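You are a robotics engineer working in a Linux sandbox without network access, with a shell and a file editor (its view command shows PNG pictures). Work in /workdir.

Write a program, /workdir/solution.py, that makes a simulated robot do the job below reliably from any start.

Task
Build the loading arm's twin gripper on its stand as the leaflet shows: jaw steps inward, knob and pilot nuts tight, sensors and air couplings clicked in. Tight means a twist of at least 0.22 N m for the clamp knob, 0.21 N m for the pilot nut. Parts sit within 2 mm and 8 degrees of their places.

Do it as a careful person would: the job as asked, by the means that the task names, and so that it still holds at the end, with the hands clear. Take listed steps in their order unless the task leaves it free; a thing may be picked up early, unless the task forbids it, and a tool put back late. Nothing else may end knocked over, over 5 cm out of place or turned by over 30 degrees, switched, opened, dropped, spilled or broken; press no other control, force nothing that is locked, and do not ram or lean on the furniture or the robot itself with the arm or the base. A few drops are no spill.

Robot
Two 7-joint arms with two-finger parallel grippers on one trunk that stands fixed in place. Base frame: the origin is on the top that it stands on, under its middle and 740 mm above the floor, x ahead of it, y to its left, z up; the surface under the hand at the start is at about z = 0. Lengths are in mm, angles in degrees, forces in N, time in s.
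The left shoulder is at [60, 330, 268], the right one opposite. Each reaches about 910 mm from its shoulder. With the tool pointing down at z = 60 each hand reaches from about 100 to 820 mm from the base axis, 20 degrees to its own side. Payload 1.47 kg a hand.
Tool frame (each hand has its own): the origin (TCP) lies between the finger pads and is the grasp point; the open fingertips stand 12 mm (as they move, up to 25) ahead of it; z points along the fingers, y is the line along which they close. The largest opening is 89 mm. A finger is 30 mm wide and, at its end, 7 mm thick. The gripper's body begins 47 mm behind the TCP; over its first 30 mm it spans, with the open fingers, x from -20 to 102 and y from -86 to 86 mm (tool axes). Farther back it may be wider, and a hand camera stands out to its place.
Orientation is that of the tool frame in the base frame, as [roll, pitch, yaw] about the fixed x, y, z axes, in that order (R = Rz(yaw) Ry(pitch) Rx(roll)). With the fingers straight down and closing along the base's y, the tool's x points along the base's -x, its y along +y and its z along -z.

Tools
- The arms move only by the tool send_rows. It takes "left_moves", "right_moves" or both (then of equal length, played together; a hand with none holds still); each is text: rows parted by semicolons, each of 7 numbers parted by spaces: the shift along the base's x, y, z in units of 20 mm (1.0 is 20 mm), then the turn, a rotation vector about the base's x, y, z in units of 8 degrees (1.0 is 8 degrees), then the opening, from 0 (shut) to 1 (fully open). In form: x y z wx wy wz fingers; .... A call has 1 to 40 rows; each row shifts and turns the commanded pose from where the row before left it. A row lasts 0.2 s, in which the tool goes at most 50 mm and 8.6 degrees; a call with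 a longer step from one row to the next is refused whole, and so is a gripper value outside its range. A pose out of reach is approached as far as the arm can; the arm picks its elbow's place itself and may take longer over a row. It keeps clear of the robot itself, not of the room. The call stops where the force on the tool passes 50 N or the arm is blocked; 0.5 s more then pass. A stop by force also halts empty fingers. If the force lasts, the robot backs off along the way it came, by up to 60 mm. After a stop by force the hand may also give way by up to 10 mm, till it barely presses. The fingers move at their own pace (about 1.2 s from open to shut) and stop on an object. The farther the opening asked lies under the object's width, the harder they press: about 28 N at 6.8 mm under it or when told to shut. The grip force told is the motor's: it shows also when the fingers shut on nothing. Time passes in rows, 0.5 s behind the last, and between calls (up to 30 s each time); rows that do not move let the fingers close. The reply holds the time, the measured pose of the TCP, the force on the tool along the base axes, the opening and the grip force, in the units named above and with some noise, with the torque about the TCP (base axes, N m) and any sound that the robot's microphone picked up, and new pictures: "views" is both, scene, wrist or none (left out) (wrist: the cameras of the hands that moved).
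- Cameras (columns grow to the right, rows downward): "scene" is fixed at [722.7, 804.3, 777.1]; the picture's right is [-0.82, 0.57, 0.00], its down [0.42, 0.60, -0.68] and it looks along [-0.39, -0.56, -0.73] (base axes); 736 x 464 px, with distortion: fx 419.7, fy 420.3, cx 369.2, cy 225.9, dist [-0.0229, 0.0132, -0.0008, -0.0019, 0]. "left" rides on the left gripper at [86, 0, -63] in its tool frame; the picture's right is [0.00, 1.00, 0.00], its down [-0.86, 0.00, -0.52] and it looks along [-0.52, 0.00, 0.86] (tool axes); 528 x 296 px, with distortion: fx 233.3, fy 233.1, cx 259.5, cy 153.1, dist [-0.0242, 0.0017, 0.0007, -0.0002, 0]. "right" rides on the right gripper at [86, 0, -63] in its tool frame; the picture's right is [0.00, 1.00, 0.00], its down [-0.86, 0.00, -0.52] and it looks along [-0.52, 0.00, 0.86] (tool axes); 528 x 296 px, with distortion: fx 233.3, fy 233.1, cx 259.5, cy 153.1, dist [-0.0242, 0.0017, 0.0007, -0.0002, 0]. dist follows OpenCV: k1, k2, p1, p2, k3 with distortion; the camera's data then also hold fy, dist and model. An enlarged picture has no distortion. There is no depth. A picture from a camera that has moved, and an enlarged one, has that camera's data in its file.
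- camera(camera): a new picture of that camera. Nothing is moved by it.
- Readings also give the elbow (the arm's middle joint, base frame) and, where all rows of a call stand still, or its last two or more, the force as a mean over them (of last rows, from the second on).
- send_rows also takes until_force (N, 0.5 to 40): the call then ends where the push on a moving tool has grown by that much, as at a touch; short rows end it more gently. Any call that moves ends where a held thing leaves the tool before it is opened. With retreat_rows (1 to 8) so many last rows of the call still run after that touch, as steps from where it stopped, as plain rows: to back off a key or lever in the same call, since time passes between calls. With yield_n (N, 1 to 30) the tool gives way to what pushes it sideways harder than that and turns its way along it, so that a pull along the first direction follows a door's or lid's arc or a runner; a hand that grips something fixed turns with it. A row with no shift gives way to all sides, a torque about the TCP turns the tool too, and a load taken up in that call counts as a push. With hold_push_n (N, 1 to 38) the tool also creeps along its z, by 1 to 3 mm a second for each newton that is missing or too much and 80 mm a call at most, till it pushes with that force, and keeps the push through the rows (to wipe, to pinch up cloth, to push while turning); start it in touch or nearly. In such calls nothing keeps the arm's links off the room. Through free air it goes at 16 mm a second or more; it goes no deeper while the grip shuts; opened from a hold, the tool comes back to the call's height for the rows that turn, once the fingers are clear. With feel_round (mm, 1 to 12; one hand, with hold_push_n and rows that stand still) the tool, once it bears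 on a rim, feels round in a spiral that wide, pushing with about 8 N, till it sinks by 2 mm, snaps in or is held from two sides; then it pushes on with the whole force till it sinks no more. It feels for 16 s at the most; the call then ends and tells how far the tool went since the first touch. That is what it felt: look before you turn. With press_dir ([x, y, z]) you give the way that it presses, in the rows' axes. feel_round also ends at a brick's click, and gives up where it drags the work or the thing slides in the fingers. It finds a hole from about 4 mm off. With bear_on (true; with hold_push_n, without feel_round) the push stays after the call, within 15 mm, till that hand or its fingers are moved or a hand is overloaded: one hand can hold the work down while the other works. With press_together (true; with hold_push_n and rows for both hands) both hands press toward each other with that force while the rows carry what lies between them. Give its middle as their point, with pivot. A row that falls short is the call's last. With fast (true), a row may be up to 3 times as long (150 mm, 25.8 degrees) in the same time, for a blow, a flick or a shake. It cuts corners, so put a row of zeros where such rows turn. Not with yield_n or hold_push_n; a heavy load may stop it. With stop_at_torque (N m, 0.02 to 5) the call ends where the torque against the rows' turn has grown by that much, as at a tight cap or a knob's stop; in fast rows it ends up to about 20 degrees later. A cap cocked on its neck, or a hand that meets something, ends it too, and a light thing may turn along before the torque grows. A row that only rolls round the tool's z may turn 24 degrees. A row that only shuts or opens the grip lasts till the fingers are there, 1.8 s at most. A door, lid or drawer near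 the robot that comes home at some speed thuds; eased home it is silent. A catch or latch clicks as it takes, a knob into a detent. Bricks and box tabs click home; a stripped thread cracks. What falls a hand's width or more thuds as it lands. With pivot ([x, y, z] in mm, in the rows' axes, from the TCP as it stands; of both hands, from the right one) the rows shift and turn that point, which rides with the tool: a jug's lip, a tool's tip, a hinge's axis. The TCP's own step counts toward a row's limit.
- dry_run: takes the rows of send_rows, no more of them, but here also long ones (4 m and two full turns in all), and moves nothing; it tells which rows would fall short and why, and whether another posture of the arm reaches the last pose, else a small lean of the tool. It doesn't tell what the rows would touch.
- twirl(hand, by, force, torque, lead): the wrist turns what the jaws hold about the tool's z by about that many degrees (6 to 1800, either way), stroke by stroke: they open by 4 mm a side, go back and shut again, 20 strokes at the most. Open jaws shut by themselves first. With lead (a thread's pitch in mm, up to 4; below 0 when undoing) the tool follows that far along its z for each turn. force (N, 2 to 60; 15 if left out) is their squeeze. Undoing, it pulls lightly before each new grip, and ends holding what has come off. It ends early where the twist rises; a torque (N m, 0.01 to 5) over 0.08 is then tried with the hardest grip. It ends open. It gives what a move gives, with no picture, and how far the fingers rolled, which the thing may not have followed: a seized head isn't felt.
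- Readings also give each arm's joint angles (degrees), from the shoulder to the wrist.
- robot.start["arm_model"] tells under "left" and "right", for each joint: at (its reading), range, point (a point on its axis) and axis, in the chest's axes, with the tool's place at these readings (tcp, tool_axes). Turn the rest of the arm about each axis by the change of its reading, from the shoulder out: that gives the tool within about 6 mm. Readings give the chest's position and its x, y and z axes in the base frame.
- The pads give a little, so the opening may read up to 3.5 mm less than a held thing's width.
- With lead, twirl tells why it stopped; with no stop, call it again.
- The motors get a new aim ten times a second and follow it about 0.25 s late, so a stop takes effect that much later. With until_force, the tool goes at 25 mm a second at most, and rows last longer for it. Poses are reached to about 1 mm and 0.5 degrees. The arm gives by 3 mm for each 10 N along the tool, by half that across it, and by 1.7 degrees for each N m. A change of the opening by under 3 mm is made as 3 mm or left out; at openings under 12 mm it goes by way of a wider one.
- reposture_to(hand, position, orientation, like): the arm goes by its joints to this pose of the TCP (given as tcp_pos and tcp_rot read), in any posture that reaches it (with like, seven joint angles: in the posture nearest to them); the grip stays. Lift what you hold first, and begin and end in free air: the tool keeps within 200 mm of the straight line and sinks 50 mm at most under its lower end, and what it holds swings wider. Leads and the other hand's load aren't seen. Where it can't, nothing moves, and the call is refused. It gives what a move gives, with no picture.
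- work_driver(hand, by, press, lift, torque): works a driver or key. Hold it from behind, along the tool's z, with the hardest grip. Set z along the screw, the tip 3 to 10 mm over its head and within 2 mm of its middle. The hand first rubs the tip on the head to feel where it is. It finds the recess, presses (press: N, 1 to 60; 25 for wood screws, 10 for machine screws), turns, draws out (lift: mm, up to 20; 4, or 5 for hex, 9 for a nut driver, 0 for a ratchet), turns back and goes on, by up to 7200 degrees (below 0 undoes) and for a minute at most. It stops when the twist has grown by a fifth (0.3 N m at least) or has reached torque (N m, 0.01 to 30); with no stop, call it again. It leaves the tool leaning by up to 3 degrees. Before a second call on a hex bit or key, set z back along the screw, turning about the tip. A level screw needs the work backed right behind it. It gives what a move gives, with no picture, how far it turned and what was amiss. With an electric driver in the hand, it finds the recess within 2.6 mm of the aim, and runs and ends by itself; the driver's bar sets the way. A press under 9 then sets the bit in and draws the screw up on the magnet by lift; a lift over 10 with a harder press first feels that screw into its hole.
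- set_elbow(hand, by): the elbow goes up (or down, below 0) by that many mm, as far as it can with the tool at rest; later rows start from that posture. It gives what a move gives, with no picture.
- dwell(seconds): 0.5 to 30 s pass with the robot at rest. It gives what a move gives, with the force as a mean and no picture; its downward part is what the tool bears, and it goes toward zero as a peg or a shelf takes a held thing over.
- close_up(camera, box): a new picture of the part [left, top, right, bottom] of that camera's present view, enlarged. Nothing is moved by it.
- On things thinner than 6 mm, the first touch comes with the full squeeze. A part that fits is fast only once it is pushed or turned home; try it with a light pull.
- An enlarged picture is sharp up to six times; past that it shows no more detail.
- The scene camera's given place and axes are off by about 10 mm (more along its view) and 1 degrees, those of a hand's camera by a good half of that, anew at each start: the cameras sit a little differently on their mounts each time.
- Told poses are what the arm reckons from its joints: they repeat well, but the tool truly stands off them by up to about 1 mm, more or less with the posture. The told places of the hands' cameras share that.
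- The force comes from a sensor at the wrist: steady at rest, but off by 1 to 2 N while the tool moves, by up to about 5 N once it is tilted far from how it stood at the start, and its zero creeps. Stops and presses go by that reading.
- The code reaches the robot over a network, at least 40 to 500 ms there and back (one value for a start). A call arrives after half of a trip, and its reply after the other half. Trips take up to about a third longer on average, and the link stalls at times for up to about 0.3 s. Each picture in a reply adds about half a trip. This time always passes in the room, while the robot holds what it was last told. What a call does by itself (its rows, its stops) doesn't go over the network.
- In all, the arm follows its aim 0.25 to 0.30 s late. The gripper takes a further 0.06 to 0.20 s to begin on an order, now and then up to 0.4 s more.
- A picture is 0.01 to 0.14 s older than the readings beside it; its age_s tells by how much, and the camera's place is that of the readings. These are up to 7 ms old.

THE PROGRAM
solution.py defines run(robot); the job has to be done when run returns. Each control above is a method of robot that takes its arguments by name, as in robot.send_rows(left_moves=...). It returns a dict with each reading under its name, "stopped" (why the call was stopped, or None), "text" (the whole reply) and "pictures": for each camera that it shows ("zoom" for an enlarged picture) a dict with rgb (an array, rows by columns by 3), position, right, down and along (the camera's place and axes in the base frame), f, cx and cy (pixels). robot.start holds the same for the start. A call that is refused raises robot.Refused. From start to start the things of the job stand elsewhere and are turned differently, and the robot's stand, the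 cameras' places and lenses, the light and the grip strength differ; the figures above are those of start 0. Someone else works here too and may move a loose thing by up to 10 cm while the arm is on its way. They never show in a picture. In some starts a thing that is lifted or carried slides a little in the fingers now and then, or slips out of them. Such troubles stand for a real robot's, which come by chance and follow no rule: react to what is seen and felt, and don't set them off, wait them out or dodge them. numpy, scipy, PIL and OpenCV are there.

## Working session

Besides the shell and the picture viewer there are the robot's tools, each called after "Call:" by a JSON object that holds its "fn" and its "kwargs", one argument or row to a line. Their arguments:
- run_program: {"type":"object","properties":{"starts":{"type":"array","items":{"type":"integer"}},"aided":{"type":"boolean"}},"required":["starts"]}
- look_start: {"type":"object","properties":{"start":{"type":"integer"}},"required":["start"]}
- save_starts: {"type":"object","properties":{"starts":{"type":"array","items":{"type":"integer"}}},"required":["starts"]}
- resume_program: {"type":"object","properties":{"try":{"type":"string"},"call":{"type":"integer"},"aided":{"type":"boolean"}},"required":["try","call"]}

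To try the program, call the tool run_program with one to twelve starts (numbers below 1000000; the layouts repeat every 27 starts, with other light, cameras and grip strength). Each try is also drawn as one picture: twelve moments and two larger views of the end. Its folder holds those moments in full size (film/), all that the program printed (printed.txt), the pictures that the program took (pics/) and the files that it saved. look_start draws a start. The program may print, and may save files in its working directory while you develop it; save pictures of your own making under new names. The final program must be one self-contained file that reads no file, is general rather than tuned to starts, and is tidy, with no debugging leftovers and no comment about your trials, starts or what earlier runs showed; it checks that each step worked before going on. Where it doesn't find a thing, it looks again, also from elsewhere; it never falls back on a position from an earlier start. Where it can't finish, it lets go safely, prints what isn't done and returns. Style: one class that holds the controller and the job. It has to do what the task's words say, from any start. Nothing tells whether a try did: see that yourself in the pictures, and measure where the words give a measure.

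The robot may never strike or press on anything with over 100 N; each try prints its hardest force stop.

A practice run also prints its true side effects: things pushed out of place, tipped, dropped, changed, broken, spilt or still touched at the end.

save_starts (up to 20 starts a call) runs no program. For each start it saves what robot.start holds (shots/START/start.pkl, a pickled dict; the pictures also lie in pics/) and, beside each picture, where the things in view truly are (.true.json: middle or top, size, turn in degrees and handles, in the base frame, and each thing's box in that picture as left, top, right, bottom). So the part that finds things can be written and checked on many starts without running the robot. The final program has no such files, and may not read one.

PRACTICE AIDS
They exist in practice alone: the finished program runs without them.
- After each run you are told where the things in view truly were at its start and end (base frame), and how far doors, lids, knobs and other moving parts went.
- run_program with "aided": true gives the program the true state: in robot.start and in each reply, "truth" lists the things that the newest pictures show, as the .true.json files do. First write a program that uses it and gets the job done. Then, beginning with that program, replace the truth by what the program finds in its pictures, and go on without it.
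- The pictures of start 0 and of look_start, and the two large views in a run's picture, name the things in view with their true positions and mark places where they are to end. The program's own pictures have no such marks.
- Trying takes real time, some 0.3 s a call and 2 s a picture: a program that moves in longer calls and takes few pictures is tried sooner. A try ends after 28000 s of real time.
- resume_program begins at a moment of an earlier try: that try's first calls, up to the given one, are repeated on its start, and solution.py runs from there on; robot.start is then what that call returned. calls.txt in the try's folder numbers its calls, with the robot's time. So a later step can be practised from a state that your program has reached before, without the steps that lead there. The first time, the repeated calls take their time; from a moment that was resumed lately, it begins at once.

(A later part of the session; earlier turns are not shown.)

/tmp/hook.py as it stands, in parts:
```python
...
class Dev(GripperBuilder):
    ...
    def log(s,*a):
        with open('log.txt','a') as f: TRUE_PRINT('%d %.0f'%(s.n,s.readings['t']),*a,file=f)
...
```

Call:
{"fn": "run_program", "kwargs": {
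  "starts": [1,2,8,27,30,31,32,34,36,37,38,46]
}}

```text
start 1: the program ran to its end; ended at 1853 s after 572 calls; force stops 0; side effects: none; picture: runs/015_start1/film.png
truly, at the start (base frame, mm): carrier bar middle [467.0, -99.0, 55.0], turned -45.0 degrees; gripper body middle [191.0, -232.0, 18.0], turned 136.0 degrees; wedge piston middle [133.0, 101.0, 23.0], turned 138.0 degrees; jaw cover middle [166.0, 228.0, 12.0], turned -146.0 degrees; stepped jaw middle [887.0, -317.0, 15.0], turned 146.0 degrees; stepped jaw middle [563.0, -448.0, 15.0], turned -135.0 degrees; stepped jaw middle [831.0, -354.0, 15.0], turned 3.0 degrees; gripper body middle [271.0, 46.0, 18.0], turned -6.0 degrees; wedge piston middle [160.0, -23.0, 23.0], turned 81.0 degrees; jaw cover middle [128.0, -130.0, 12.0], turned 28.0 degrees; stepped jaw middle [770.0, -156.0, 15.0], turned -95.0 degrees; stepped jaw middle [357.0, -337.0, 15.0], turned 48.0 degrees; stepped jaw middle [675.0, -186.0, 15.0], turned -51.0 degrees; clamp knob middle [697.0, -326.0, 16.0], turned 45.0 degrees; pilot nut middle [295.0, -313.0, 11.0], turned 33.0 degrees; jaw sensor middle [670.0, -249.0, 7.0], turned -9.0 degrees
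truly, at the end (base frame, mm): carrier bar middle [368.0, -198.0, 71.0], turned -45.0 degrees; gripper body middle [429.0, -261.0, 58.0], turned -165.0 degrees; jaw cover middle [309.0, -138.0, 88.0], turned -126.0 degrees; stepped jaw middle [435.0, -283.0, 81.0], turned -75.0 degrees; stepped jaw middle [284.0, -131.0, 81.0], turned 164.0 degrees; stepped jaw middle [446.0, -241.0, 81.0], turned 45.0 degrees; gripper body middle [310.0, -136.0, 58.0], turned -45.0 degrees; jaw cover middle [429.0, -258.0, 88.0], turned 38.0 degrees; stepped jaw middle [404.0, -252.0, 81.0], turned 165.0 degrees; stepped jaw middle [314.0, -162.0, 81.0], turned -75.0 degrees; stepped jaw middle [326.0, -120.0, 81.0], turned 44.0 degrees; clamp knob middle [368.0, -198.0, 56.0], turned -158.0 degrees; pilot nut middle [308.0, -138.0, 111.0], turned -144.0 degrees; jaw sensor middle [275.0, -84.0, 52.0], turned 34.0 degrees; air coupling middle [460.0, -311.0, 49.0], turned 103.0 degrees; pilot nut middle [428.0, -258.0, 111.0], turned -172.0 degrees
492 Setback: the coupling slipped out of the fingers.
572 The twin gripper is built.
built 20 t 1853.0 real 3615 MB 223

start 2: the program ran to its end; ended at 1832 s after 883 calls; force stops 0; side effects: none; picture: runs/015_start2/film.png
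truly, at the start (base frame, mm): carrier bar middle [467.0, 170.0, 55.0], turned -135.0 degrees; gripper body middle [756.0, 409.0, 18.0], turned -168.0 degrees; wedge piston middle [378.0, 463.0, 23.0], turned -165.0 degrees; jaw cover middle [570.0, 395.0, 12.0], turned -57.0 degrees; stepped jaw middle [271.0, 320.0, 15.0], turned -56.0 degrees; stepped jaw middle [240.0, 378.0, 15.0], turned 66.0 degrees; gripper body middle [420.0, 534.0, 18.0], turned -118.0 degrees; wedge piston middle [360.0, 160.0, 23.0], turned 173.0 degrees; jaw cover middle [660.0, 347.0, 12.0], turned 85.0 degrees; stepped jaw middle [335.0, 363.0, 15.0], turned 157.0 degrees; stepped jaw middle [332.0, -42.0, 15.0], turned -156.0 degrees; stepped jaw middle [201.0, 270.0, 15.0], turned -178.0 degrees; clamp knob middle [94.0, 80.0, 16.0], turned 35.0 degrees; pilot nut middle [201.0, -97.0, 11.0], turned 98.0 degrees; jaw sensor middle [201.0, 187.0, 7.0], turned 91.0 degrees; air coupling middle [303.0, -120.0, 8.0], turned -89.0 degrees
truly, at the end (base frame, mm): carrier bar middle [368.0, 269.0, 71.0], turned -135.0 degrees; gripper body middle [310.0, 206.0, 58.0], turned -135.0 degrees; wedge piston middle [308.0, 208.0, 75.0], turned 173.0 degrees; jaw cover middle [570.0, 395.0, 12.0], turned -57.0 degrees; stepped jaw middle [404.0, 322.0, 81.0], turned -165.0 degrees; stepped jaw middle [434.0, 353.0, 81.0], turned 75.0 degrees; stepped jaw middle [326.0, 190.0, 81.0], turned -45.0 degrees; gripper body middle [430.0, 327.0, 58.0], turned -135.0 degrees; wedge piston middle [428.0, 329.0, 75.0], turned 172.0 degrees; jaw cover middle [660.0, 347.0, 12.0], turned 85.0 degrees; stepped jaw middle [301.0, 399.0, 5.0], turned -8.0 degrees; stepped jaw middle [446.0, 311.0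, 81.0], turned -44.0 degrees; stepped jaw middle [512.0, 531.0, 15.0], turned 138.0 degrees; clamp knob middle [368.0, 269.0, 56.0], turned -120.0 degrees; pilot nut middle [201.0, -97.0, 11.0], turned 98.0 degrees; jaw sensor middle [201.0, 187.0, 7.0], turned 91.0 degrees
206 Setback: the jaw slipped out of the fingers.
279 Setback: the jaw has slid in the fingers.
360 Setback: the jaw slipped out of the fingers.
384 Setback: the jaw has slid in the fingers.
502 Setback: no jaw can be got.
634 Setback: no jaw can be got.
766 Setback: no jaw can be got.
879 Setback: the jaw slipped out of the fingers.
883 Not fitted: jaw, jaw, cover, cover, nut, nut, coupling, coupling, sensor, sensor.
built 10 t 1832.2 real 2651 MB 222

start 8: the program ran to its end; ended at 163 s after 89 calls; force stops 0; side effects: grip carrier is still touched; picture: runs/015_start8/film.png
truly, at the start (base frame, mm): carrier bar middle [440.0, 223.0, 50.0], turned 45.0 degrees; gripper body middle [383.0, 620.0, 18.0], turned -83.0 degrees; wedge piston middle [481.0, 522.0, 23.0], turned 73.0 degrees; jaw cover middle [677.0, 459.0, 12.0], turned -23.0 degrees; stepped jaw middle [365.0, 378.0, 15.0], turned 35.0 degrees; stepped jaw middle [62.0, -159.0, 15.0], turned 57.0 degrees; stepped jaw middle [282.0, 4.0, 15.0], turned -109.0 degrees; gripper body middle [517.0, 441.0, 18.0], turned 86.0 degrees; wedge piston middle [617.0, 288.0, 23.0], turned 122.0 degrees; jaw cover middle [231.0, 476.0, 12.0], turned 70.0 degrees; stepped jaw middle [-8.0, -160.0, 15.0], turned -19.0 degrees; stepped jaw middle [37.0, 125.0, 15.0], turned 144.0 degrees; stepped jaw middle [447.0, 93.0, 15.0], turned 18.0 degrees; clamp knob middle [127.0, 102.0, 16.0], turned -126.0 degrees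; pilot nut middle [514.0, 124.0, 11.0], turned 43.0 degrees; jaw sensor middle [156.0, -8.0, 7.0], turned -73.0 degrees
truly, at the end (base frame, mm): carrier bar middle [336.0, 238.0, 278.0], turned -136.0 degrees; gripper body middle [383.0, 620.0, 18.0], turned -83.0 degrees; wedge piston middle [481.0, 522.0, 23.0], turned 73.0 degrees; jaw cover middle [677.0, 459.0, 12.0], turned -23.0 degrees; stepped jaw middle [365.0, 378.0, 15.0], turned 35.0 degrees; stepped jaw middle [62.0, -159.0, 15.0], turned 57.0 degrees; stepped jaw middle [282.0, 4.0, 15.0], turned -109.0 degrees; gripper body middle [517.0, 441.0, 18.0], turned 86.0 degrees; wedge piston middle [617.0, 288.0, 23.0], turned 122.0 degrees; jaw cover middle [231.0, 476.0, 12.0], turned 70.0 degrees; stepped jaw middle [-8.0, -160.0, 15.0], turned -19.0 degrees; stepped jaw middle [37.0, 125.0, 15.0], turned 144.0 degrees; stepped jaw middle [447.0, 93.0, 15.0], turned 18.0 degrees; clamp knob middle [127.0, 102.0, 16.0], turned -126.0 degrees; pilot nut middle [514.0, 124.0, 11.0], turned 43.0 degrees; jaw sensor middle [156.0, -8.0, 7.0], turned -73.0 degrees
78 Setback: the bar has slid in the fingers.
79 Setback: the bar cannot be set down.
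80 Setback: the bar cannot be set down.
81 Setback: the bar cannot be set down.
82 Setback: the bar cannot be set down.
83 Setback: the bar cannot be set down.
84 Setback: the bar cannot be set down.
85 Setback: the bar cannot be set down.
86 Setback: the bar cannot be set down.
87 Setback: the bar cannot be set down.
88 Setback: the bar cannot be set down.
89 Setback: the bar cannot be set down.
89 Not fitted: bar, knob, body, body, piston, piston, jaw, jaw, jaw, jaw, jaw, jaw, cover, cover, nut, nut, coupling, coupling, sensor, sensor.
built 0 t 162.6 real 518 MB 224

start 27: the program ran to its end; ended at 2430 s after 917 calls; force stops 0; side effects: none; picture: runs/015_start27/film.png
truly, at the start (base frame, mm): carrier bar middle [445.0, 119.0, 55.0], turned 43.0 degrees; gripper body middle [392.0, 383.0, 18.0], turned 23.0 degrees; wedge piston middle [705.0, 358.0, 23.0], turned -174.0 degrees; jaw cover middle [640.0, 296.0, 12.0], turned 132.0 degrees; stepped jaw middle [241.0, 255.0, 15.0], turned -127.0 degrees; stepped jaw middle [366.0, -135.0, 15.0], turned -35.0 degrees; stepped jaw middle [323.0, -251.0, 15.0], turned -180.0 degrees; gripper body middle [318.0, 303.0, 18.0], turned -87.0 degrees; wedge piston middle [516.0, 381.0, 23.0], turned 125.0 degrees; jaw cover middle [583.0, 548.0, 12.0], turned 61.0 degrees; stepped jaw middle [197.0, 216.0, 15.0], turned 92.0 degrees; stepped jaw middle [314.0, -170.0, 15.0], turned -127.0 degrees; jaw sensor middle [327.0, -73.0, 7.0], turned -145.0 degrees; air coupling middle [165.0, 294.0, 8.0], turned -151.0 degrees; pilot nut middle [164.0, -5.0, 11.0], turned 159.0 degrees; jaw sensor middle [441.0, 4.0, 7.0], turned 20.0 degrees
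truly, at the end (base frame, mm): carrier bar middle [368.0, 198.0, 71.0], turned -135.0 degrees; gripper body middle [308.0, 140.0, 58.0], turned -15.0 degrees; wedge piston middle [308.0, 137.0, 75.0], turned 157.0 degrees; jaw cover middle [428.0, 257.0, 88.0], turned 117.0 degrees; stepped jaw middle [284.0, 130.0, 81.0], turned -165.0 degrees; stepped jaw middle [404.0, 251.0, 81.0], turned -165.0 degrees; stepped jaw middle [434.0, 282.0, 81.0], turned 75.0 degrees; gripper body middle [429.0, 256.0, 58.0], turned -135.0 degrees; wedge piston middle [428.0, 257.0, 75.0], turned 152.0 degrees; jaw cover middle [307.0, 137.0, 88.0], turned 59.0 degrees; stepped jaw middle [314.0, 161.0, 81.0], turned 74.0 degrees; stepped jaw middle [325.0, 119.0, 81.0], turned -46.0 degrees; stepped jaw middle [445.0, 240.0, 81.0], turned -45.0 degrees; clamp knob middle [368.0, 198.0, 56.0], turned -167.0 degrees; pilot nut middle [148.0, 22.0, 14.0], turned 0.0 degrees; jaw sensor middle [327.0, -73.0, 7.0], turned -145.0 degrees
271 Setback: the jaw slipped out of the fingers.
358 Setback: the cover has slid in the fingers.
444 Setback: the nut does not run down its thread and get tight.
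445 Setback: the nut slipped out of the fingers.
465 Setback: the nut is not between the pads as planned.
762 Setback: no nut can be got.
803 Setback: the nut is not between the pads as planned.
913 Setback: no nut can be got.
917 Not fitted: nut, coupling, coupling, sensor, sensor.
built 15 t 2429.4 real 3948 MB 261

start 30: the program ran to its end; ended at 1683 s after 571 calls; force stops 0; side effects: none; picture: runs/015_start30/film.png
truly, at the start (base frame, mm): carrier bar middle [467.0, -170.0, 55.0], turned -45.0 degrees; gripper body middle [199.0, -365.0, 18.0], turned 107.0 degrees; wedge piston middle [306.0, 25.0, 23.0], turned 37.0 degrees; jaw cover middle [230.0, 44.0, 12.0], turned -101.0 degrees; stepped jaw middle [626.0, -226.0, 15.0], turned -71.0 degrees; stepped jaw middle [757.0, -359.0, 15.0], turned 25.0 degrees; stepped jaw middle [538.0, -374.0, 15.0], turned -177.0 degrees; gripper body middle [156.0, -210.0, 18.0], turned 43.0 degrees; wedge piston middle [202.0, -119.0, 23.0], turned -140.0 degrees; jaw cover middle [201.0, 134.0, 12.0], turned -5.0 degrees; stepped jaw middle [423.0, -209.0, 15.0], turned 83.0 degrees; stepped jaw middle [355.0, -533.0, 15.0], turned -25.0 degrees; stepped jaw middle [837.0, -184.0, 15.0], turned -179.0 degrees; clamp knob middle [804.0, -495.0, 16.0], turned 23.0 degrees; pilot nut middle [313.0, -398.0, 11.0], turned 177.0 degrees; jaw sensor middle [443.0, -476.0, 7.0], turned 170.0 degrees
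truly, at the end (base frame, mm): carrier bar middle [368.0, -269.0, 71.0], turned -45.0 degrees; gripper body middle [309.0, -212.0, 58.0], turned -165.0 degrees; wedge piston middle [429.0, -329.0, 75.0], turned 11.0 degrees; jaw cover middle [309.0, -209.0, 88.0], turned -147.0 degrees; stepped jaw middle [446.0, -311.0, 81.0], turned 46.0 degrees; stepped jaw middle [404.0, -323.0, 81.0], turned 165.0 degrees; stepped jaw middle [284.0, -203.0, 81.0], turned 164.0 degrees; gripper body middle [430.0, -327.0, 58.0], turned -45.0 degrees; wedge piston middle [308.0, -209.0, 75.0], turned -92.0 degrees; jaw cover middle [429.0, -329.0, 88.0], turned -3.0 degrees; stepped jaw middle [315.0, -234.0, 81.0], turned -75.0 degrees; stepped jaw middle [326.0, -191.0, 81.0], turned 44.0 degrees; stepped jaw middle [435.0, -354.0, 81.0], turned -75.0 degrees; clamp knob middle [368.0, -269.0, 56.0], turned -176.0 degrees; pilot nut middle [308.0, -209.0, 111.0], turned -32.0 degrees; jaw sensor middle [275.0, -155.0, 52.0], turned 55.0 degrees
299 Setback: the jaw has slid in the fingers.
571 The twin gripper is built.
built 20 t 1683.0 real 3385 MB 227

start 31: the program ran to its end; ended at 2623 s after 1035 calls; force stops 1, the hardest at 54 N; side effects: grip sensor0 on the floor; picture: runs/015_start31/film.png
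truly, at the start (base frame, mm): carrier bar middle [533.0, 83.0, 50.0], turned -134.0 degrees; gripper body middle [504.0, 385.0, 18.0], turned 47.0 degrees; wedge piston middle [523.0, 524.0, 23.0], turned 39.0 degrees; jaw cover middle [601.0, 277.0, 12.0], turned 138.0 degrees; stepped jaw middle [392.0, 125.0, 15.0], turned 118.0 degrees; stepped jaw middle [150.0, 231.0, 15.0], turned 70.0 degrees; stepped jaw middle [384.0, -243.0, 15.0], turned 84.0 degrees; gripper body middle [319.0, 319.0, 18.0], turned 45.0 degrees; wedge piston middle [409.0, 359.0, 23.0], turned 127.0 degrees; jaw cover middle [759.0, 211.0, 12.0], turned -104.0 degrees; stepped jaw middle [490.0, 217.0, 15.0], turned 72.0 degrees; stepped jaw middle [117.0, -93.0, 15.0], turned 42.0 degrees; stepped jaw middle [347.0, -44.0, 15.0], turned -37.0 degrees; clamp knob middle [352.0, -178.0, 16.0], turned -102.0 degrees; pilot nut middle [272.0, -126.0, 11.0], turned 150.0 degrees; jaw sensor middle [134.0, 171.0, 7.0], turned 142.0 degrees
truly, at the end (base frame, mm): carrier bar middle [368.0, 198.0, 71.0], turned -135.0 degrees; gripper body middle [429.0, 261.0, 58.0], turned -14.0 degrees; wedge piston middle [429.0, 258.0, 75.0], turned -67.0 degrees; jaw cover middle [429.0, 258.0, 88.0], turned 113.0 degrees; stepped jaw middle [434.0, 282.0, 81.0], turned 76.0 degrees; stepped jaw middle [141.0, 280.0, 5.0], turned 125.0 degrees; stepped jaw middle [404.0, 251.0, 81.0], turned -164.0 degrees; gripper body middle [306.0, 138.0, 58.0], turned 105.0 degrees; wedge piston middle [308.0, 138.0, 75.0], turned -160.0 degrees; jaw cover middle [308.0, 138.0, 88.0], turned -133.0 degrees; stepped jaw middle [315.0, 162.0, 81.0], turned 75.0 degrees; stepped jaw middle [326.0, 120.0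, 81.0], turned -44.0 degrees; stepped jaw middle [284.0, 132.0, 81.0], turned -165.0 degrees; clamp knob middle [368.0, 198.0, 56.0], turned 91.0 degrees; pilot nut middle [308.0, 138.0, 111.0], turned -160.0 degrees; jaw sensor middle [-211.0, 570.0, -732.0], turned -70.0 degrees
108 Setback: the body is not between the pads as planned.
153 Setback: the piston slipped out of the fingers.
285 Setback: the jaw slipped out of the fingers.
305 Setback: the fingers do not get round the jaw.
323 Setback: the jaw has slid in the fingers.
335 Setback: the fingers do not get round the jaw.
359 Setback: the jaw slipped out of the fingers.
443 Setback: the jaw slipped out of the fingers.
512 Setback: the cover slipped out of the fingers.
720 Setback: the sensor slipped out of the fingers.
764 Setback: the sensor slipped out of the fingers.
1025 Setback: no sensor is found that can be taken.
1027 Setback: no sensor is found that can be taken.
1029 Setback: no sensor is found that can be taken.
1031 Setback: no sensor is found that can be taken.
1035 Not fitted: sensor.
built 19 t 2622.6 real 4524 MB 270

start 32: the program ran to its end; ended at 1774 s after 670 calls; force stops 0; side effects: none; picture: runs/015_start32/film.png
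truly, at the start (base frame, mm): carrier bar middle [467.0, 170.0, 55.0], turned -135.0 degrees; gripper body middle [521.0, 390.0, 18.0], turned 144.0 degrees; wedge piston middle [683.0, 445.0, 23.0], turned 175.0 degrees; jaw cover middle [682.0, 323.0, 12.0], turned -109.0 degrees; stepped jaw middle [171.0, -1.0, 15.0], turned -49.0 degrees; stepped jaw middle [218.0, 301.0, 15.0], turned 153.0 degrees; stepped jaw middle [289.0, 53.0, 15.0], turned -48.0 degrees; gripper body middle [324.0, 425.0, 18.0], turned 87.0 degrees; wedge piston middle [591.0, 519.0, 23.0], turned -5.0 degrees; jaw cover middle [781.0, 265.0, 12.0], turned -29.0 degrees; stepped jaw middle [455.0, 233.0, 15.0], turned -140.0 degrees; stepped jaw middle [196.0, 345.0, 15.0], turned -18.0 degrees; stepped jaw middle [37.0, -73.0, 15.0], turned 165.0 degrees; clamp knob middle [325.0, 127.0, 16.0], turned 105.0 degrees; pilot nut middle [142.0, 279.0, 11.0], turned -20.0 degrees; jaw sensor middle [268.0, 367.0, 7.0], turned -129.0 degrees
truly, at the end (base frame, mm): carrier bar middle [368.0, 268.0, 71.0], turned -135.0 degrees; gripper body middle [305.0, 208.0, 58.0], turned 105.0 degrees; wedge piston middle [428.0, 329.0, 75.0], turned -140.0 degrees; jaw cover middle [308.0, 208.0, 88.0], turned -64.0 degrees; stepped jaw middle [434.0, 353.0, 81.0], turned 75.0 degrees; stepped jaw middle [284.0, 202.0, 81.0], turned -165.0 degrees; stepped jaw middle [404.0, 322.0, 81.0], turned -165.0 degrees; gripper body middle [425.0, 328.0, 58.0], turned 105.0 degrees; wedge piston middle [308.0, 208.0, 75.0], turned -40.0 degrees; jaw cover middle [428.0, 329.0, 88.0], turned 46.0 degrees; stepped jaw middle [446.0, 311.0, 81.0], turned -44.0 degrees; stepped jaw middle [314.0, 233.0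, 81.0], turned 75.0 degrees; stepped jaw middle [325.0, 191.0, 81.0], turned -45.0 degrees; clamp knob middle [368.0, 269.0, 56.0], turned -83.0 degrees; pilot nut middle [142.0, 279.0, 11.0], turned -20.0 degrees; jaw sensor middle [268.0, 367.0, 7.0], turned -129.0 degrees
656 Setback: no nut is found that can be taken.
658 Setback: no nut is found that can be taken.
660 Setback: no nut is found that can be taken.
662 Setback: no nut is found that can be taken.
664 Setback: no nut is found that can be taken.
666 Setback: no nut is found that can be taken.
670 Not fitted: nut, coupling, coupling, sensor, sensor.
built 15 t 1773.9 real 3191 MB 244

start 34: the program ran to its end; ended at 1522 s after 511 calls; force stops 0; side effects: none; picture: runs/015_start34/film.png
truly, at the start (base frame, mm): carrier bar middle [467.0, -170.0, 55.0], turned -45.0 degrees; gripper body middle [176.0, -232.0, 18.0], turned -90.0 degrees; wedge piston middle [47.0, -102.0, 23.0], turned -73.0 degrees; jaw cover middle [280.0, 23.0, 12.0], turned -174.0 degrees; stepped jaw middle [729.0, -226.0, 15.0], turned -117.0 degrees; stepped jaw middle [256.0, -499.0, 15.0], turned 104.0 degrees; stepped jaw middle [552.0, -372.0, 15.0], turned 121.0 degrees; gripper body middle [367.0, -383.0, 18.0], turned -20.0 degrees; wedge piston middle [186.0, -20.0, 23.0], turned 124.0 degrees; jaw cover middle [175.0, 136.0, 12.0], turned 20.0 degrees; stepped jaw middle [548.0, -478.0, 15.0], turned -71.0 degrees; stepped jaw middle [648.0, -267.0, 15.0], turned 140.0 degrees; stepped jaw middle [349.0, -494.0, 15.0], turned 164.0 degrees; clamp knob middle [802.0, -271.0, 16.0], turned 76.0 degrees; pilot nut middle [616.0, -545.0, 11.0], turned 127.0 degrees; jaw sensor middle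 [764.0, -369.0, 7.0], turned -32.0 degrees
truly, at the end (base frame, mm): carrier bar middle [368.0, -269.0, 71.0], turned -45.0 degrees; gripper body middle [430.0, -327.0, 58.0], turned -45.0 degrees; jaw cover middle [309.0, -209.0, 88.0], turned 94.0 degrees; stepped jaw middle [435.0, -352.0, 81.0], turned -75.0 degrees; stepped jaw middle [314.0, -232.0, 81.0], turned -74.0 degrees; stepped jaw middle [446.0, -311.0, 81.0], turned 45.0 degrees; gripper body middle [310.0, -207.0, 58.0], turned -45.0 degrees; jaw cover middle [429.0, -328.0, 88.0], turned 21.0 degrees; stepped jaw middle [326.0, -191.0, 81.0], turned 45.0 degrees; stepped jaw middle [404.0, -322.0, 81.0], turned 165.0 degrees; stepped jaw middle [284.0, -202.0, 81.0], turned 165.0 degrees; clamp knob middle [368.0, -269.0, 56.0], turned -179.0 degrees; pilot nut middle [428.0, -329.0, 111.0], turned 117.0 degrees; jaw sensor middle [482.0, -361.0, 52.0], turned 11.0 degrees; air coupling middle [255.0, -177.0, 49.0], turned 169.0 degrees; pilot nut middle [308.0, -209.0, 111.0], turned -176.0 degrees
144 Setback: the fingers do not get round the body.
511 The twin gripper is built.
built 20 t 1522.2 real 3081 MB 224

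start 36: the program ran to its end; ended at 1821 s after 617 calls; force stops 0; side effects: none; picture: runs/015_start36/film.png
truly, at the start (base frame, mm): carrier bar middle [471.0, 74.0, 55.0], turned 42.0 degrees; gripper body middle [547.0, 353.0, 18.0], turned -9.0 degrees; wedge piston middle [478.0, 532.0, 23.0], turned 130.0 degrees; jaw cover middle [852.0, 211.0, 12.0], turned -156.0 degrees; stepped jaw middle [435.0, -237.0, 15.0], turned -25.0 degrees; stepped jaw middle [318.0, -43.0, 15.0], turned -53.0 degrees; stepped jaw middle [279.0, -5.0, 15.0], turned 124.0 degrees; gripper body middle [220.0, 225.0, 18.0], turned -85.0 degrees; wedge piston middle [627.0, 246.0, 23.0], turned 178.0 degrees; jaw cover middle [666.0, 327.0, 12.0], turned -96.0 degrees; stepped jaw middle [135.0, 180.0, 15.0], turned -90.0 degrees; stepped jaw middle [331.0, 45.0, 15.0], turned 95.0 degrees; stepped jaw middle [203.0, 104.0, 15.0], turned 161.0 degrees; clamp knob middle [197.0, -32.0, 16.0], turned 141.0 degrees; pilot nut middle [157.0, 10.0, 11.0], turned 33.0 degrees; jaw sensor middle [180.0, 144.0, 7.0], turned -74.0 degrees
truly, at the end (base frame, mm): carrier bar middle [368.0, 198.0, 71.0], turned -135.0 degrees; gripper body middle [429.0, 260.0, 58.0], turned -15.0 degrees; wedge piston middle [308.0, 137.0, 75.0], turned 101.0 degrees; jaw cover middle [308.0, 137.0, 88.0], turned -95.0 degrees; stepped jaw middle [325.0, 120.0, 81.0], turned -45.0 degrees; stepped jaw middle [446.0, 240.0, 81.0], turned -45.0 degrees; stepped jaw middle [314.0, 162.0, 81.0], turned 75.0 degrees; gripper body middle [309.0, 136.0, 58.0], turned -135.0 degrees; wedge piston middle [428.0, 258.0, 75.0], turned -152.0 degrees; jaw cover middle [429.0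, 257.0, 88.0], turned -112.0 degrees; stepped jaw middle [283.0, 131.0, 81.0], turned -165.0 degrees; stepped jaw middle [404.0, 251.0, 81.0], turned -166.0 degrees; stepped jaw middle [434.0, 282.0, 81.0], turned 75.0 degrees; clamp knob middle [368.0, 198.0, 56.0], turned 6.0 degrees; pilot nut middle [428.0, 258.0, 111.0], turned -151.0 degrees; jaw sensor middle [482.0, 290.0, 52.0], turned 11.0 degrees
217 Setback: the jaw slipped out of the fingers.
388 Setback: the cover slipped out of the fingers.
471 Setback: the coupling slipped out of the fingers.
617 The twin gripper is built.
built 20 t 1821.0 real 3620 MB 223

start 37: the program ran to its end; ended at 1710 s after 795 calls; force stops 0; side effects: none; picture: runs/015_start37/film.png
truly, at the start (base frame, mm): carrier bar middle [467.0, 99.0, 55.0], turned -135.0 degrees; gripper body middle [797.0, 231.0, 18.0], turned -153.0 degrees; wedge piston middle [287.0, 334.0, 23.0], turned 83.0 degrees; jaw cover middle [571.0, 530.0, 12.0], turned -122.0 degrees; stepped jaw middle [395.0, 113.0, 15.0], turned 41.0 degrees; stepped jaw middle [269.0, 230.0, 15.0], turned -118.0 degrees; stepped jaw middle [50.0, 96.0, 15.0], turned -79.0 degrees; gripper body middle [624.0, 352.0, 18.0], turned -31.0 degrees; wedge piston middle [723.0, 398.0, 23.0], turned 151.0 degrees; jaw cover middle [658.0, 472.0, 12.0], turned 33.0 degrees; stepped jaw middle [96.0, 39.0, 15.0], turned 21.0 degrees; stepped jaw middle [205.0, -3.0, 15.0], turned 32.0 degrees; stepped jaw middle [294.0, 4.0, 15.0], turned 38.0 degrees; clamp knob middle [102.0, -45.0, 16.0], turned -100.0 degrees; pilot nut middle [303.0, -63.0, 11.0], turned 136.0 degrees; jaw sensor middle [362.0, -101.0, 7.0], turned -121.0 degrees
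truly, at the end (base frame, mm): carrier bar middle [368.0, 198.0, 71.0], turned -135.0 degrees; gripper body middle [310.0, 136.0, 58.0], turned -135.0 degrees; wedge piston middle [428.0, 258.0, 75.0], turned 52.0 degrees; jaw cover middle [571.0, 530.0, 12.0], turned -122.0 degrees; stepped jaw middle [446.0, 240.0, 81.0], turned -45.0 degrees; stepped jaw middle [435.0, 282.0, 81.0], turned 75.0 degrees; stepped jaw middle [448.0, 488.0, 5.0], turned -150.0 degrees; gripper body middle [429.0, 261.0, 58.0], turned -15.0 degrees; wedge piston middle [308.0, 138.0, 75.0], turned 67.0 degrees; jaw cover middle [363.0, 403.0, 12.0], turned 19.0 degrees; stepped jaw middle [315.0, 163.0, 81.0], turned 75.0 degrees; stepped jaw middle [404.0, 252.0, 81.0], turned -165.0 degrees; stepped jaw middle [326.0, 120.0, 81.0], turned -46.0 degrees; clamp knob middle [368.0, 198.0, 56.0], turned -132.0 degrees; pilot nut middle [303.0, -63.0, 11.0], turned 136.0 degrees; jaw sensor middle [362.0, -101.0, 7.0], turned -121.0 degrees
187 Setback: the piston slipped out of the fingers.
273 Setback: the jaw slipped out of the fingers.
328 Setback: the jaw slipped out of the fingers.
500 Setback: no jaw can be got.
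552 Setback: the jaw slipped out of the fingers.
696 Setback: no jaw can be got.
705 Setback: the jaw slipped out of the fingers.
754 Setback: the jaw has slid in the fingers.
791 Setback: no jaw can be got.
795 Not fitted: jaw, cover, cover, nut, nut, coupling, coupling, sensor, sensor.
built 11 t 1709.5 real 2522 MB 223

start 38: the program ran to its end; ended at 59 s after 44 calls; force stops 4, the hardest at 55 N; side effects: none; picture: runs/015_start38/film.png
truly, at the start (base frame, mm): carrier bar middle [467.0, 99.0, 55.0], turned -135.0 degrees; gripper body middle [599.0, 373.0, 18.0], turned 104.0 degrees; wedge piston middle [441.0, 555.0, 23.0], turned -128.0 degrees; jaw cover middle [826.0, 255.0, 12.0], turned 97.0 degrees; stepped jaw middle [169.0, -67.0, 15.0], turned -144.0 degrees; stepped jaw middle [68.0, 229.0, 15.0], turned -30.0 degrees; gripper body middle [747.0, 443.0, 18.0], turned 78.0 degrees; wedge piston middle [300.0, 394.0, 23.0], turned 152.0 degrees; jaw cover middle [444.0, 453.0, 12.0], turned -12.0 degrees; stepped jaw middle [221.0, 328.0, 15.0], turned -46.0 degrees; stepped jaw middle [274.0, -149.0, 15.0], turned 50.0 degrees; clamp knob middle [330.0, 56.0, 16.0], turned -14.0 degrees; pilot nut middle [329.0, -135.0, 11.0], turned 35.0 degrees; jaw sensor middle [190.0, 183.0, 7.0], turned 15.0 degrees; pilot nut middle [454.0, -128.0, 11.0], turned -134.0 degrees; jaw sensor middle [113.0, -216.0, 7.0], turned -3.0 degrees
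truly, at the end (base frame, mm): carrier bar middle [467.0, 99.0, 55.0], turned -135.0 degrees; gripper body middle [599.0, 373.0, 18.0], turned 104.0 degrees; wedge piston middle [441.0, 555.0, 23.0], turned -128.0 degrees; jaw cover middle [826.0, 255.0, 12.0], turned 97.0 degrees; stepped jaw middle [169.0, -67.0, 15.0], turned -144.0 degrees; stepped jaw middle [225.0, 27.0, 15.0], turned -77.0 degrees; stepped jaw middle [68.0, 229.0, 15.0], turned -30.0 degrees; gripper body middle [747.0, 443.0, 18.0], turned 78.0 degrees; wedge piston middle [300.0, 394.0, 23.0], turned 152.0 degrees; jaw cover middle [444.0, 453.0, 12.0], turned -12.0 degrees; stepped jaw middle [221.0, 328.0, 15.0], turned -46.0 degrees; stepped jaw middle [260.0, 1.0, 15.0], turned 87.0 degrees; stepped jaw middle [274.0, -149.0, 15.0], turned 50.0 degrees; clamp knob middle [330.0, 56.0, 16.0], turned -14.0 degrees; jaw sensor middle [190.0, 183.0, 7.0], turned 15.0 degrees; air coupling middle [207.0, 273.0, 8.0], turned 89.0 degrees
31 Setback: the stand does not look as expected.
44 Not fitted: bar, knob, body, body, piston, piston, jaw, jaw, jaw, jaw, jaw, jaw, cover, cover, nut, nut, coupling, coupling, sensor, sensor.
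Traceback (most recent call last):
  File "solution.py", line 1993, in run
    try: B.run()
         ~~~~~^^
  File "solution.py", line 1908, in run
    if self.insist(self.prepare):
       ~~~~~~~~~~~^^^^^^^^^^^^^^
  File "solution.py", line 1895, in insist
    step(*arguments)
    ~~~~^^^^^^^^^^^^
  File "solution.py", line 1984, in prepare
    else: GripperBuilder.prepare(s)
          ~~~~~~~~~~~~~~~~~~~~~~^^^
  File "solution.py", line 1867, in prepare
    self.unwind()
    ~~~~~~~~~~~^^
  File "solution.py", line 1309, in unwind
    like=posture(self.hand, goal)[0].tolist())
         ~~~~~~~~~~~~~~~~~~~~~~~~^^^
TypeError: 'NoneType' object is not subscriptable

built 0 t 59.3 real 61 MB 208

start 46: the program ran to its end; ended at 1898 s after 525 calls; force stops 1, the hardest at 57 N; side effects: none; picture: runs/015_start46/film.png
truly, at the start (base frame, mm): carrier bar middle [396.0, 99.0, 55.0], turned -135.0 degrees; gripper body middle [225.0, 439.0, 18.0], turned -159.0 degrees; wedge piston middle [373.0, 374.0, 23.0], turned 45.0 degrees; jaw cover middle [644.0, 247.0, 12.0], turned 29.0 degrees; stepped jaw middle [293.0, 86.0, 15.0], turned 79.0 degrees; stepped jaw middle [363.0, 156.0, 15.0], turned 138.0 degrees; stepped jaw middle [188.0, -120.0, 15.0], turned -148.0 degrees; gripper body middle [192.0, 297.0, 18.0], turned 135.0 degrees; wedge piston middle [558.0, 540.0, 23.0], turned -117.0 degrees; jaw cover middle [501.0, 288.0, 12.0], turned -36.0 degrees; stepped jaw middle [557.0, 163.0, 15.0], turned 159.0 degrees; stepped jaw middle [260.0, 261.0, 15.0], turned 21.0 degrees; pilot nut middle [259.0, -154.0, 11.0], turned -19.0 degrees; jaw sensor middle [112.0, 152.0, 7.0], turned 150.0 degrees; air coupling middle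 [146.0, 1.0, 8.0], turned 157.0 degrees; pilot nut middle [194.0, 20.0, 11.0], turned 43.0 degrees
truly, at the end (base frame, mm): carrier bar middle [297.0, 198.0, 71.0], turned -135.0 degrees; gripper body middle [359.0, 256.0, 58.0], turned -136.0 degrees; wedge piston middle [357.0, 258.0, 75.0], turned 7.0 degrees; jaw cover middle [644.0, 247.0, 12.0], turned 29.0 degrees; stepped jaw middle [290.0, 83.0, 15.0], turned 88.0 degrees; stepped jaw middle [375.0, 240.0, 81.0], turned -45.0 degrees; stepped jaw middle [302.0, 98.0, 5.0], turned -62.0 degrees; gripper body middle [235.0, 137.0, 58.0], turned 104.0 degrees; wedge piston middle [237.0, 138.0, 75.0], turned -149.0 degrees; jaw cover middle [501.0, 288.0, 12.0], turned -36.0 degrees; stepped jaw middle [364.0, 282.0, 81.0], turned 74.0 degrees; stepped jaw middle [333.0, 252.0, 81.0], turned -164.0 degrees; stepped jaw middle [270.0, 89.0, 6.0], turned 3.0 degrees; clamp knob middle [297.0, 198.0, 56.0], turned 56.0 degrees; pilot nut middle [259.0, -154.0, 11.0], turned -19.0 degrees; jaw sensor middle [112.0, 152.0, 7.0], turned 150.0 degrees
68 Setback: no bar can be got.
70 Setback: no bar can be got.
72 Setback: no bar can be got.
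74 Setback: no bar can be got.
126 Setback: the knob has slid in the fingers.
295 Setback: the jaw slipped out of the fingers.
328 Setback: the jaw slipped out of the fingers.
378 Setback: the fingers do not get round the jaw.
446 Setback: no jaw can be got.
468 Setback: no jaw can be got.
490 Setback: no jaw can be got.
509 Setback: the fingers do not get round the jaw.
521 Setback: the fingers do not get round the jaw.
525 Not fitted: jaw, jaw, cover, cover, nut, nut, coupling, coupling, sensor, sensor.
built 10 t 1898.2 real 3286 MB 238
```

```bash
cd /workdir; cut -c1-260 runs/015_start38/log.txt
```

```text
1 4  . repos 1  [415.2 466.9 339.7] F [0.0, -0.1, 0.2] w 89.0 J3 -1 J7 0 
2 8  . repos 1  [462.8 -13.6 340. ] F [-0.2, 0.3, 0.0] w 89.0 J3 8 J7 0 
4 13  . send_ 39  [ 373.  -437.   405.4] F [-4.7, 4.7, 2.8] w 87.7 J3 -4 J7 11 ['stopped in row 23 (right hand): the force on the tool passed its limit at 55 N (the readings are from after the stop); the commanded pose is now the measured one']
6 14  . send_ 13  [ 367.2 -446.6  414.3] F [-5.8, 5.0, 3.6] w 87.0 J3 -3 J7 12 ['stopped in row 3 (right hand): the force on the tool passed its limit at 50 N (the readings are from after the stop); the commanded pose is now the measured one']
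8 18  . send_ 11  [ 429.4 -231.7  735.5] F [-1.3, 0.2, 0.6] w 89.0 J3 0 J7 0 
10 19  . send_ 4  [ 388.5 -139.8  740.8] F [-1.2, 0.0, 0.6] w 89.0 J3 2 J7 -3 
12 22  . send_ 9  [364.3 220.5 165.5] F [0.3, 0.3, 0.0] w 89.0 J3 13 J7 -9 
16 25  . send_ 11  [440.9 256.6 171.2] F [0.0, -0.3, 0.2] w 89.0 J3 -2 J7 -78 
20 28  . send_ 11  [348.8 147.  170.3] F [0.1, 0.0, 0.1] w 89.0 J3 6 J7 -113 
24 36  . send_ 29  [326.4 104.5 156.2] F [0.3, 0.0, 0.3] w 89.0 J3 66 J7 93 
25 37  . set_e 1 {'by': 250} [326.1 105.2 155.8] F [0.4, -0.5, 0.4] w 89.0 J3 40 J7 111 ['left OOR: row 1']
29 40  . send_ 12  [447.3 237.5 171.4] F [0.0, -0.3, 0.1] w 89.0 J3 21 J7 129 
31 40 PRINT Setback: the stand does not look as expected.
32 44  . send_ 1  [447.1 237.3 171.4] F [0.0, -0.1, 0.2] w 89.0 J3 21 J7 129 
33 45  . send_ 2  [447.7 236.9 181.5] F [0.3, -0.1, -0.1] w 89.0 J3 21 J7 129 
34 49  . repos 1  [447.8 236.9 340.5] F [0.5, -0.2, 0.1] w 89.0 J3 0 J7 0 
35 50  . send_ 1  [ 388.8 -140.2  740.6] F [-1.0, -0.2, 0.7] w 89.0 J3 2 J7 -3 
36 51  . send_ 2  [ 388.6 -140.6  750.1] F [-1.3, 0.8, 0.5] w 89.0 J3 2 J7 -3 
38 54  . send_ 23  [ 422.  -394.2  751. ] F [-4.5, 6.1, 1.6] w 86.7 J3 0 J7 9 ['stopped in row 10 (right hand): the force on the tool passed its limit at 50 N (the readings are from after the stop); the commanded pose is now the measured one']
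40 55  . send_ 13  [ 394.1 -445.   754.3] F [-15.9, 4.8, -2.5] w 83.8 J3 0 J7 13 ['stopped in row 4 (right hand): the force on the tool passed its limit at 55 N (the readings are from after the stop); the commanded pose is now the measured one']
42 58  . send_ 8  [ 433.9 -225.6  739. ] F [-1.4, 0.1, 1.0] w 89.0 J3 0 J7 0 
44 59  . send_ 4  [ 389.8 -140.1  739.9] F [-1.3, 0.5, 0.6] w 89.0 J3 3 J7 -4 
44 59 PRINT Not fitted: bar, knob, body, body, piston, piston, jaw, jaw, jaw, jaw, jaw, jaw, cover, cover, nut, nut, coupling, coupling, sensor, sensor.
```

View /workdir/runs/015_start38/film.png

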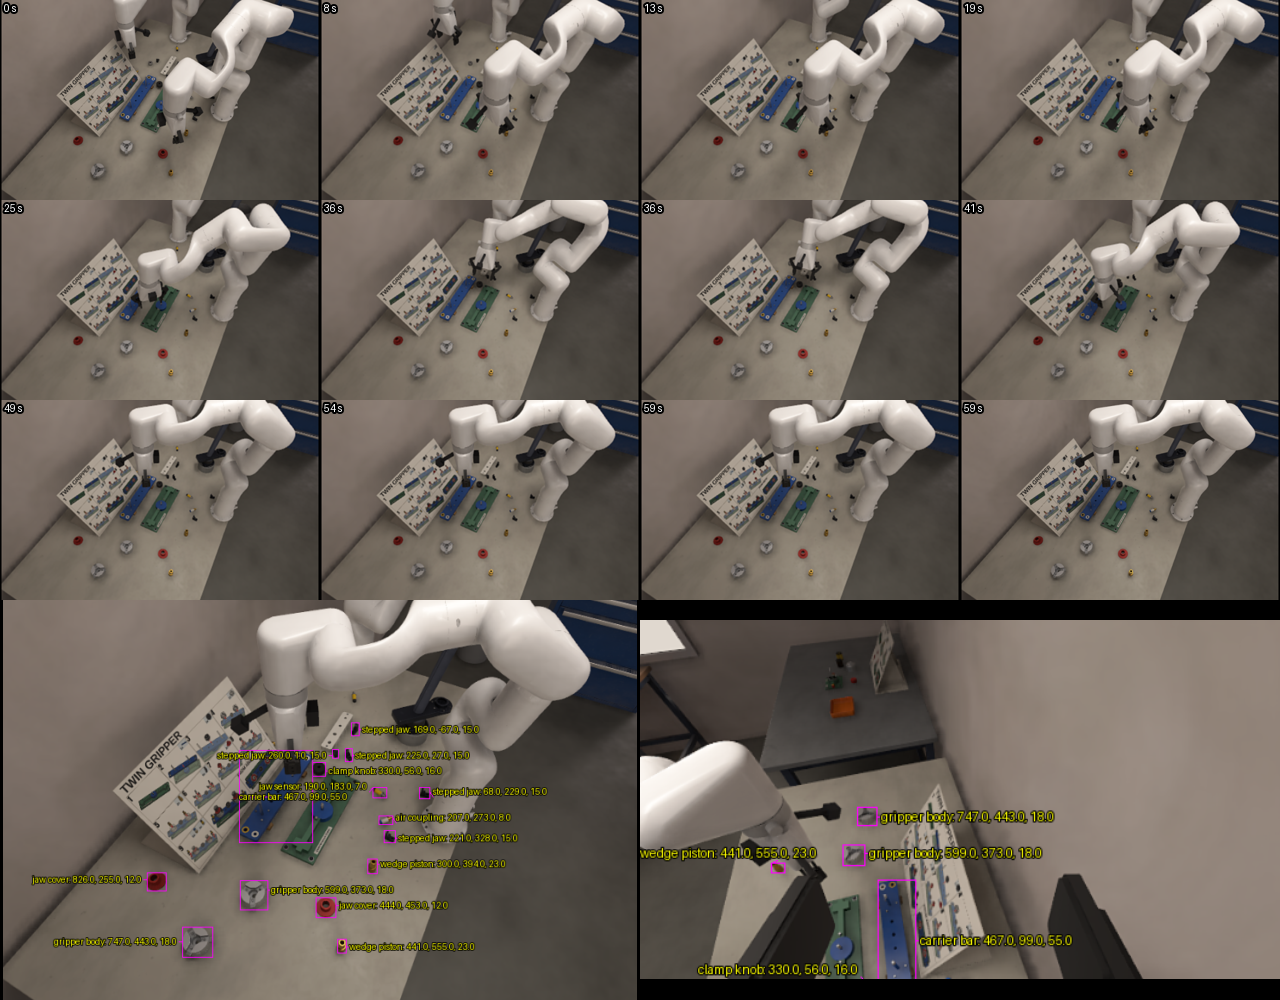

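```bash
cd /workdir; cat > dev/lg.sh <<'E'
#!/bin/bash
# lg.sh RUN from to [all]
awk -v a=$2 -v b=$3 '$1>=a && $1<=b' /workdir/runs/$1/log.txt | { if [ -z "$4" ]; then grep -v '^[0-9]* [0-9]*  \. ' ; else cat; fi; } | sed 's/send_ //; s/, / /g; s/  */ /g' | cut -c1-${W:-200}
E
chmod +x dev/lg.sh; for r in 1 2 27 31 36 37 46; do echo == $r; grep -B12 'slipped out' runs/015_start$r/log.txt | grep -E 'GRASP|slipped|^--' | cut -c1-120; done
```

```text
== 1
488 1637 GRASP right coupling direct cost 86 lean 63 open 23 [ 472.  -480.2   26.7]
492 1648 PRINT Setback: the coupling slipped out of the fingers.
== 2
202 563 GRASP left jaw direct cost 26 lean 0 open 22 [328.5 366.3  40.9]
206 574 PRINT Setback: the jaw slipped out of the fingers.
--
356 869 GRASP left jaw direct cost 15 lean 0 open 22 [417.4 533.   40.9]
360 878 PRINT Setback: the jaw slipped out of the fingers.
--
875 1815 GRASP left jaw move cost 52 lean 0 open 36 [495.9 520.   26.8]
879 1824 PRINT Setback: the jaw slipped out of the fingers.
== 27
263 770 GRASP left jaw move cost 61 lean 19 open 22 [ 76.2 -62.5  36.2]
271 791 PRINT Setback: the jaw slipped out of the fingers.
--
445 1364 PRINT Setback: the nut slipped out of the fingers.
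== 31
149 467 GRASP left piston direct cost 22 lean 0 open 26 [408.7 358.7  52. ]
153 477 PRINT Setback: the piston slipped out of the fingers.
--
281 744 GRASP left jaw move cost 62 lean 30 open 22 [150.9 232.4  35.3]
285 754 PRINT Setback: the jaw slipped out of the fingers.
--
353 932 GRASP left jaw direct cost 16 lean 0 open 22 [439.3 491.7  40.9]
359 944 PRINT Setback: the jaw slipped out of the fingers.
--
437 1092 GRASP left jaw move cost 104 lean 3 open 22 [458.8 184.3  27.3]
443 1107 PRINT Setback: the jaw slipped out of the fingers.
--
508 1231 GRASP left cover direct cost 22 lean 0 open 36 [758.5 210.1  38.4]
512 1240 PRINT Setback: the cover slipped out of the fingers.
--
716 2001 GRASP right sensor move cost 133 lean 7 open 23 [137.  177.9  27.8]
720 2010 PRINT Setback: the sensor slipped out of the fingers.
--
758 2098 GRASP left sensor direct cost 75 lean 62 open 23 [434.8 592.8  26.4]
764 2111 PRINT Setback: the sensor slipped out of the fingers.
== 36
213 593 GRASP left jaw direct cost 24 lean 0 open 22 [330.4  54.1  40.9]
217 603 PRINT Setback: the jaw slipped out of the fingers.
--
382 950 GRASP left cover direct cost 16 lean 0 open 36 [531.  530.2  38.4]
388 960 PRINT Setback: the cover slipped out of the fingers.
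--
465 1448 GRASP left coupling direct cost 95 lean 63 open 23 [ 125.6 -171.4   26.7]
471 1465 PRINT Setback: the coupling slipped out of the fingers.
== 37
183 528 GRASP left piston direct cost 23 lean 0 open 26 [721.8 397.9  52. ]
187 537 PRINT Setback: the piston slipped out of the fingers.
--
267 706 GRASP left jaw direct cost 24 lean 0 open 22 [212.8   1.9  40.9]
273 719 PRINT Setback: the jaw slipped out of the fingers.
--
324 823 GRASP left jaw move cost 92 lean 19 open 36 [45.2 95.4 29.9]
328 833 PRINT Setback: the jaw slipped out of the fingers.
--
544 1239 GRASP left jaw move cost 52 lean 0 open 36 [452.7 491.9  26.8]
552 1255 PRINT Setback: the jaw slipped out of the fingers.
--
701 1518 GRASP left jaw move cost 59 lean 0 open 36 [537.3 404.3  26.8]
705 1528 PRINT Setback: the jaw slipped out of the fingers.
== 46
289 912 GRASP left jaw direct cost 26 lean 0 open 22 [ 182.  -124.5   40.9]
295 930 PRINT Setback: the jaw slipped out of the fingers.
--
324 987 GRASP left jaw direct cost 31 lean 0 open 22 [279.  267.7  42.4]
328 997 PRINT Setback: the jaw slipped out of the fingers.
```

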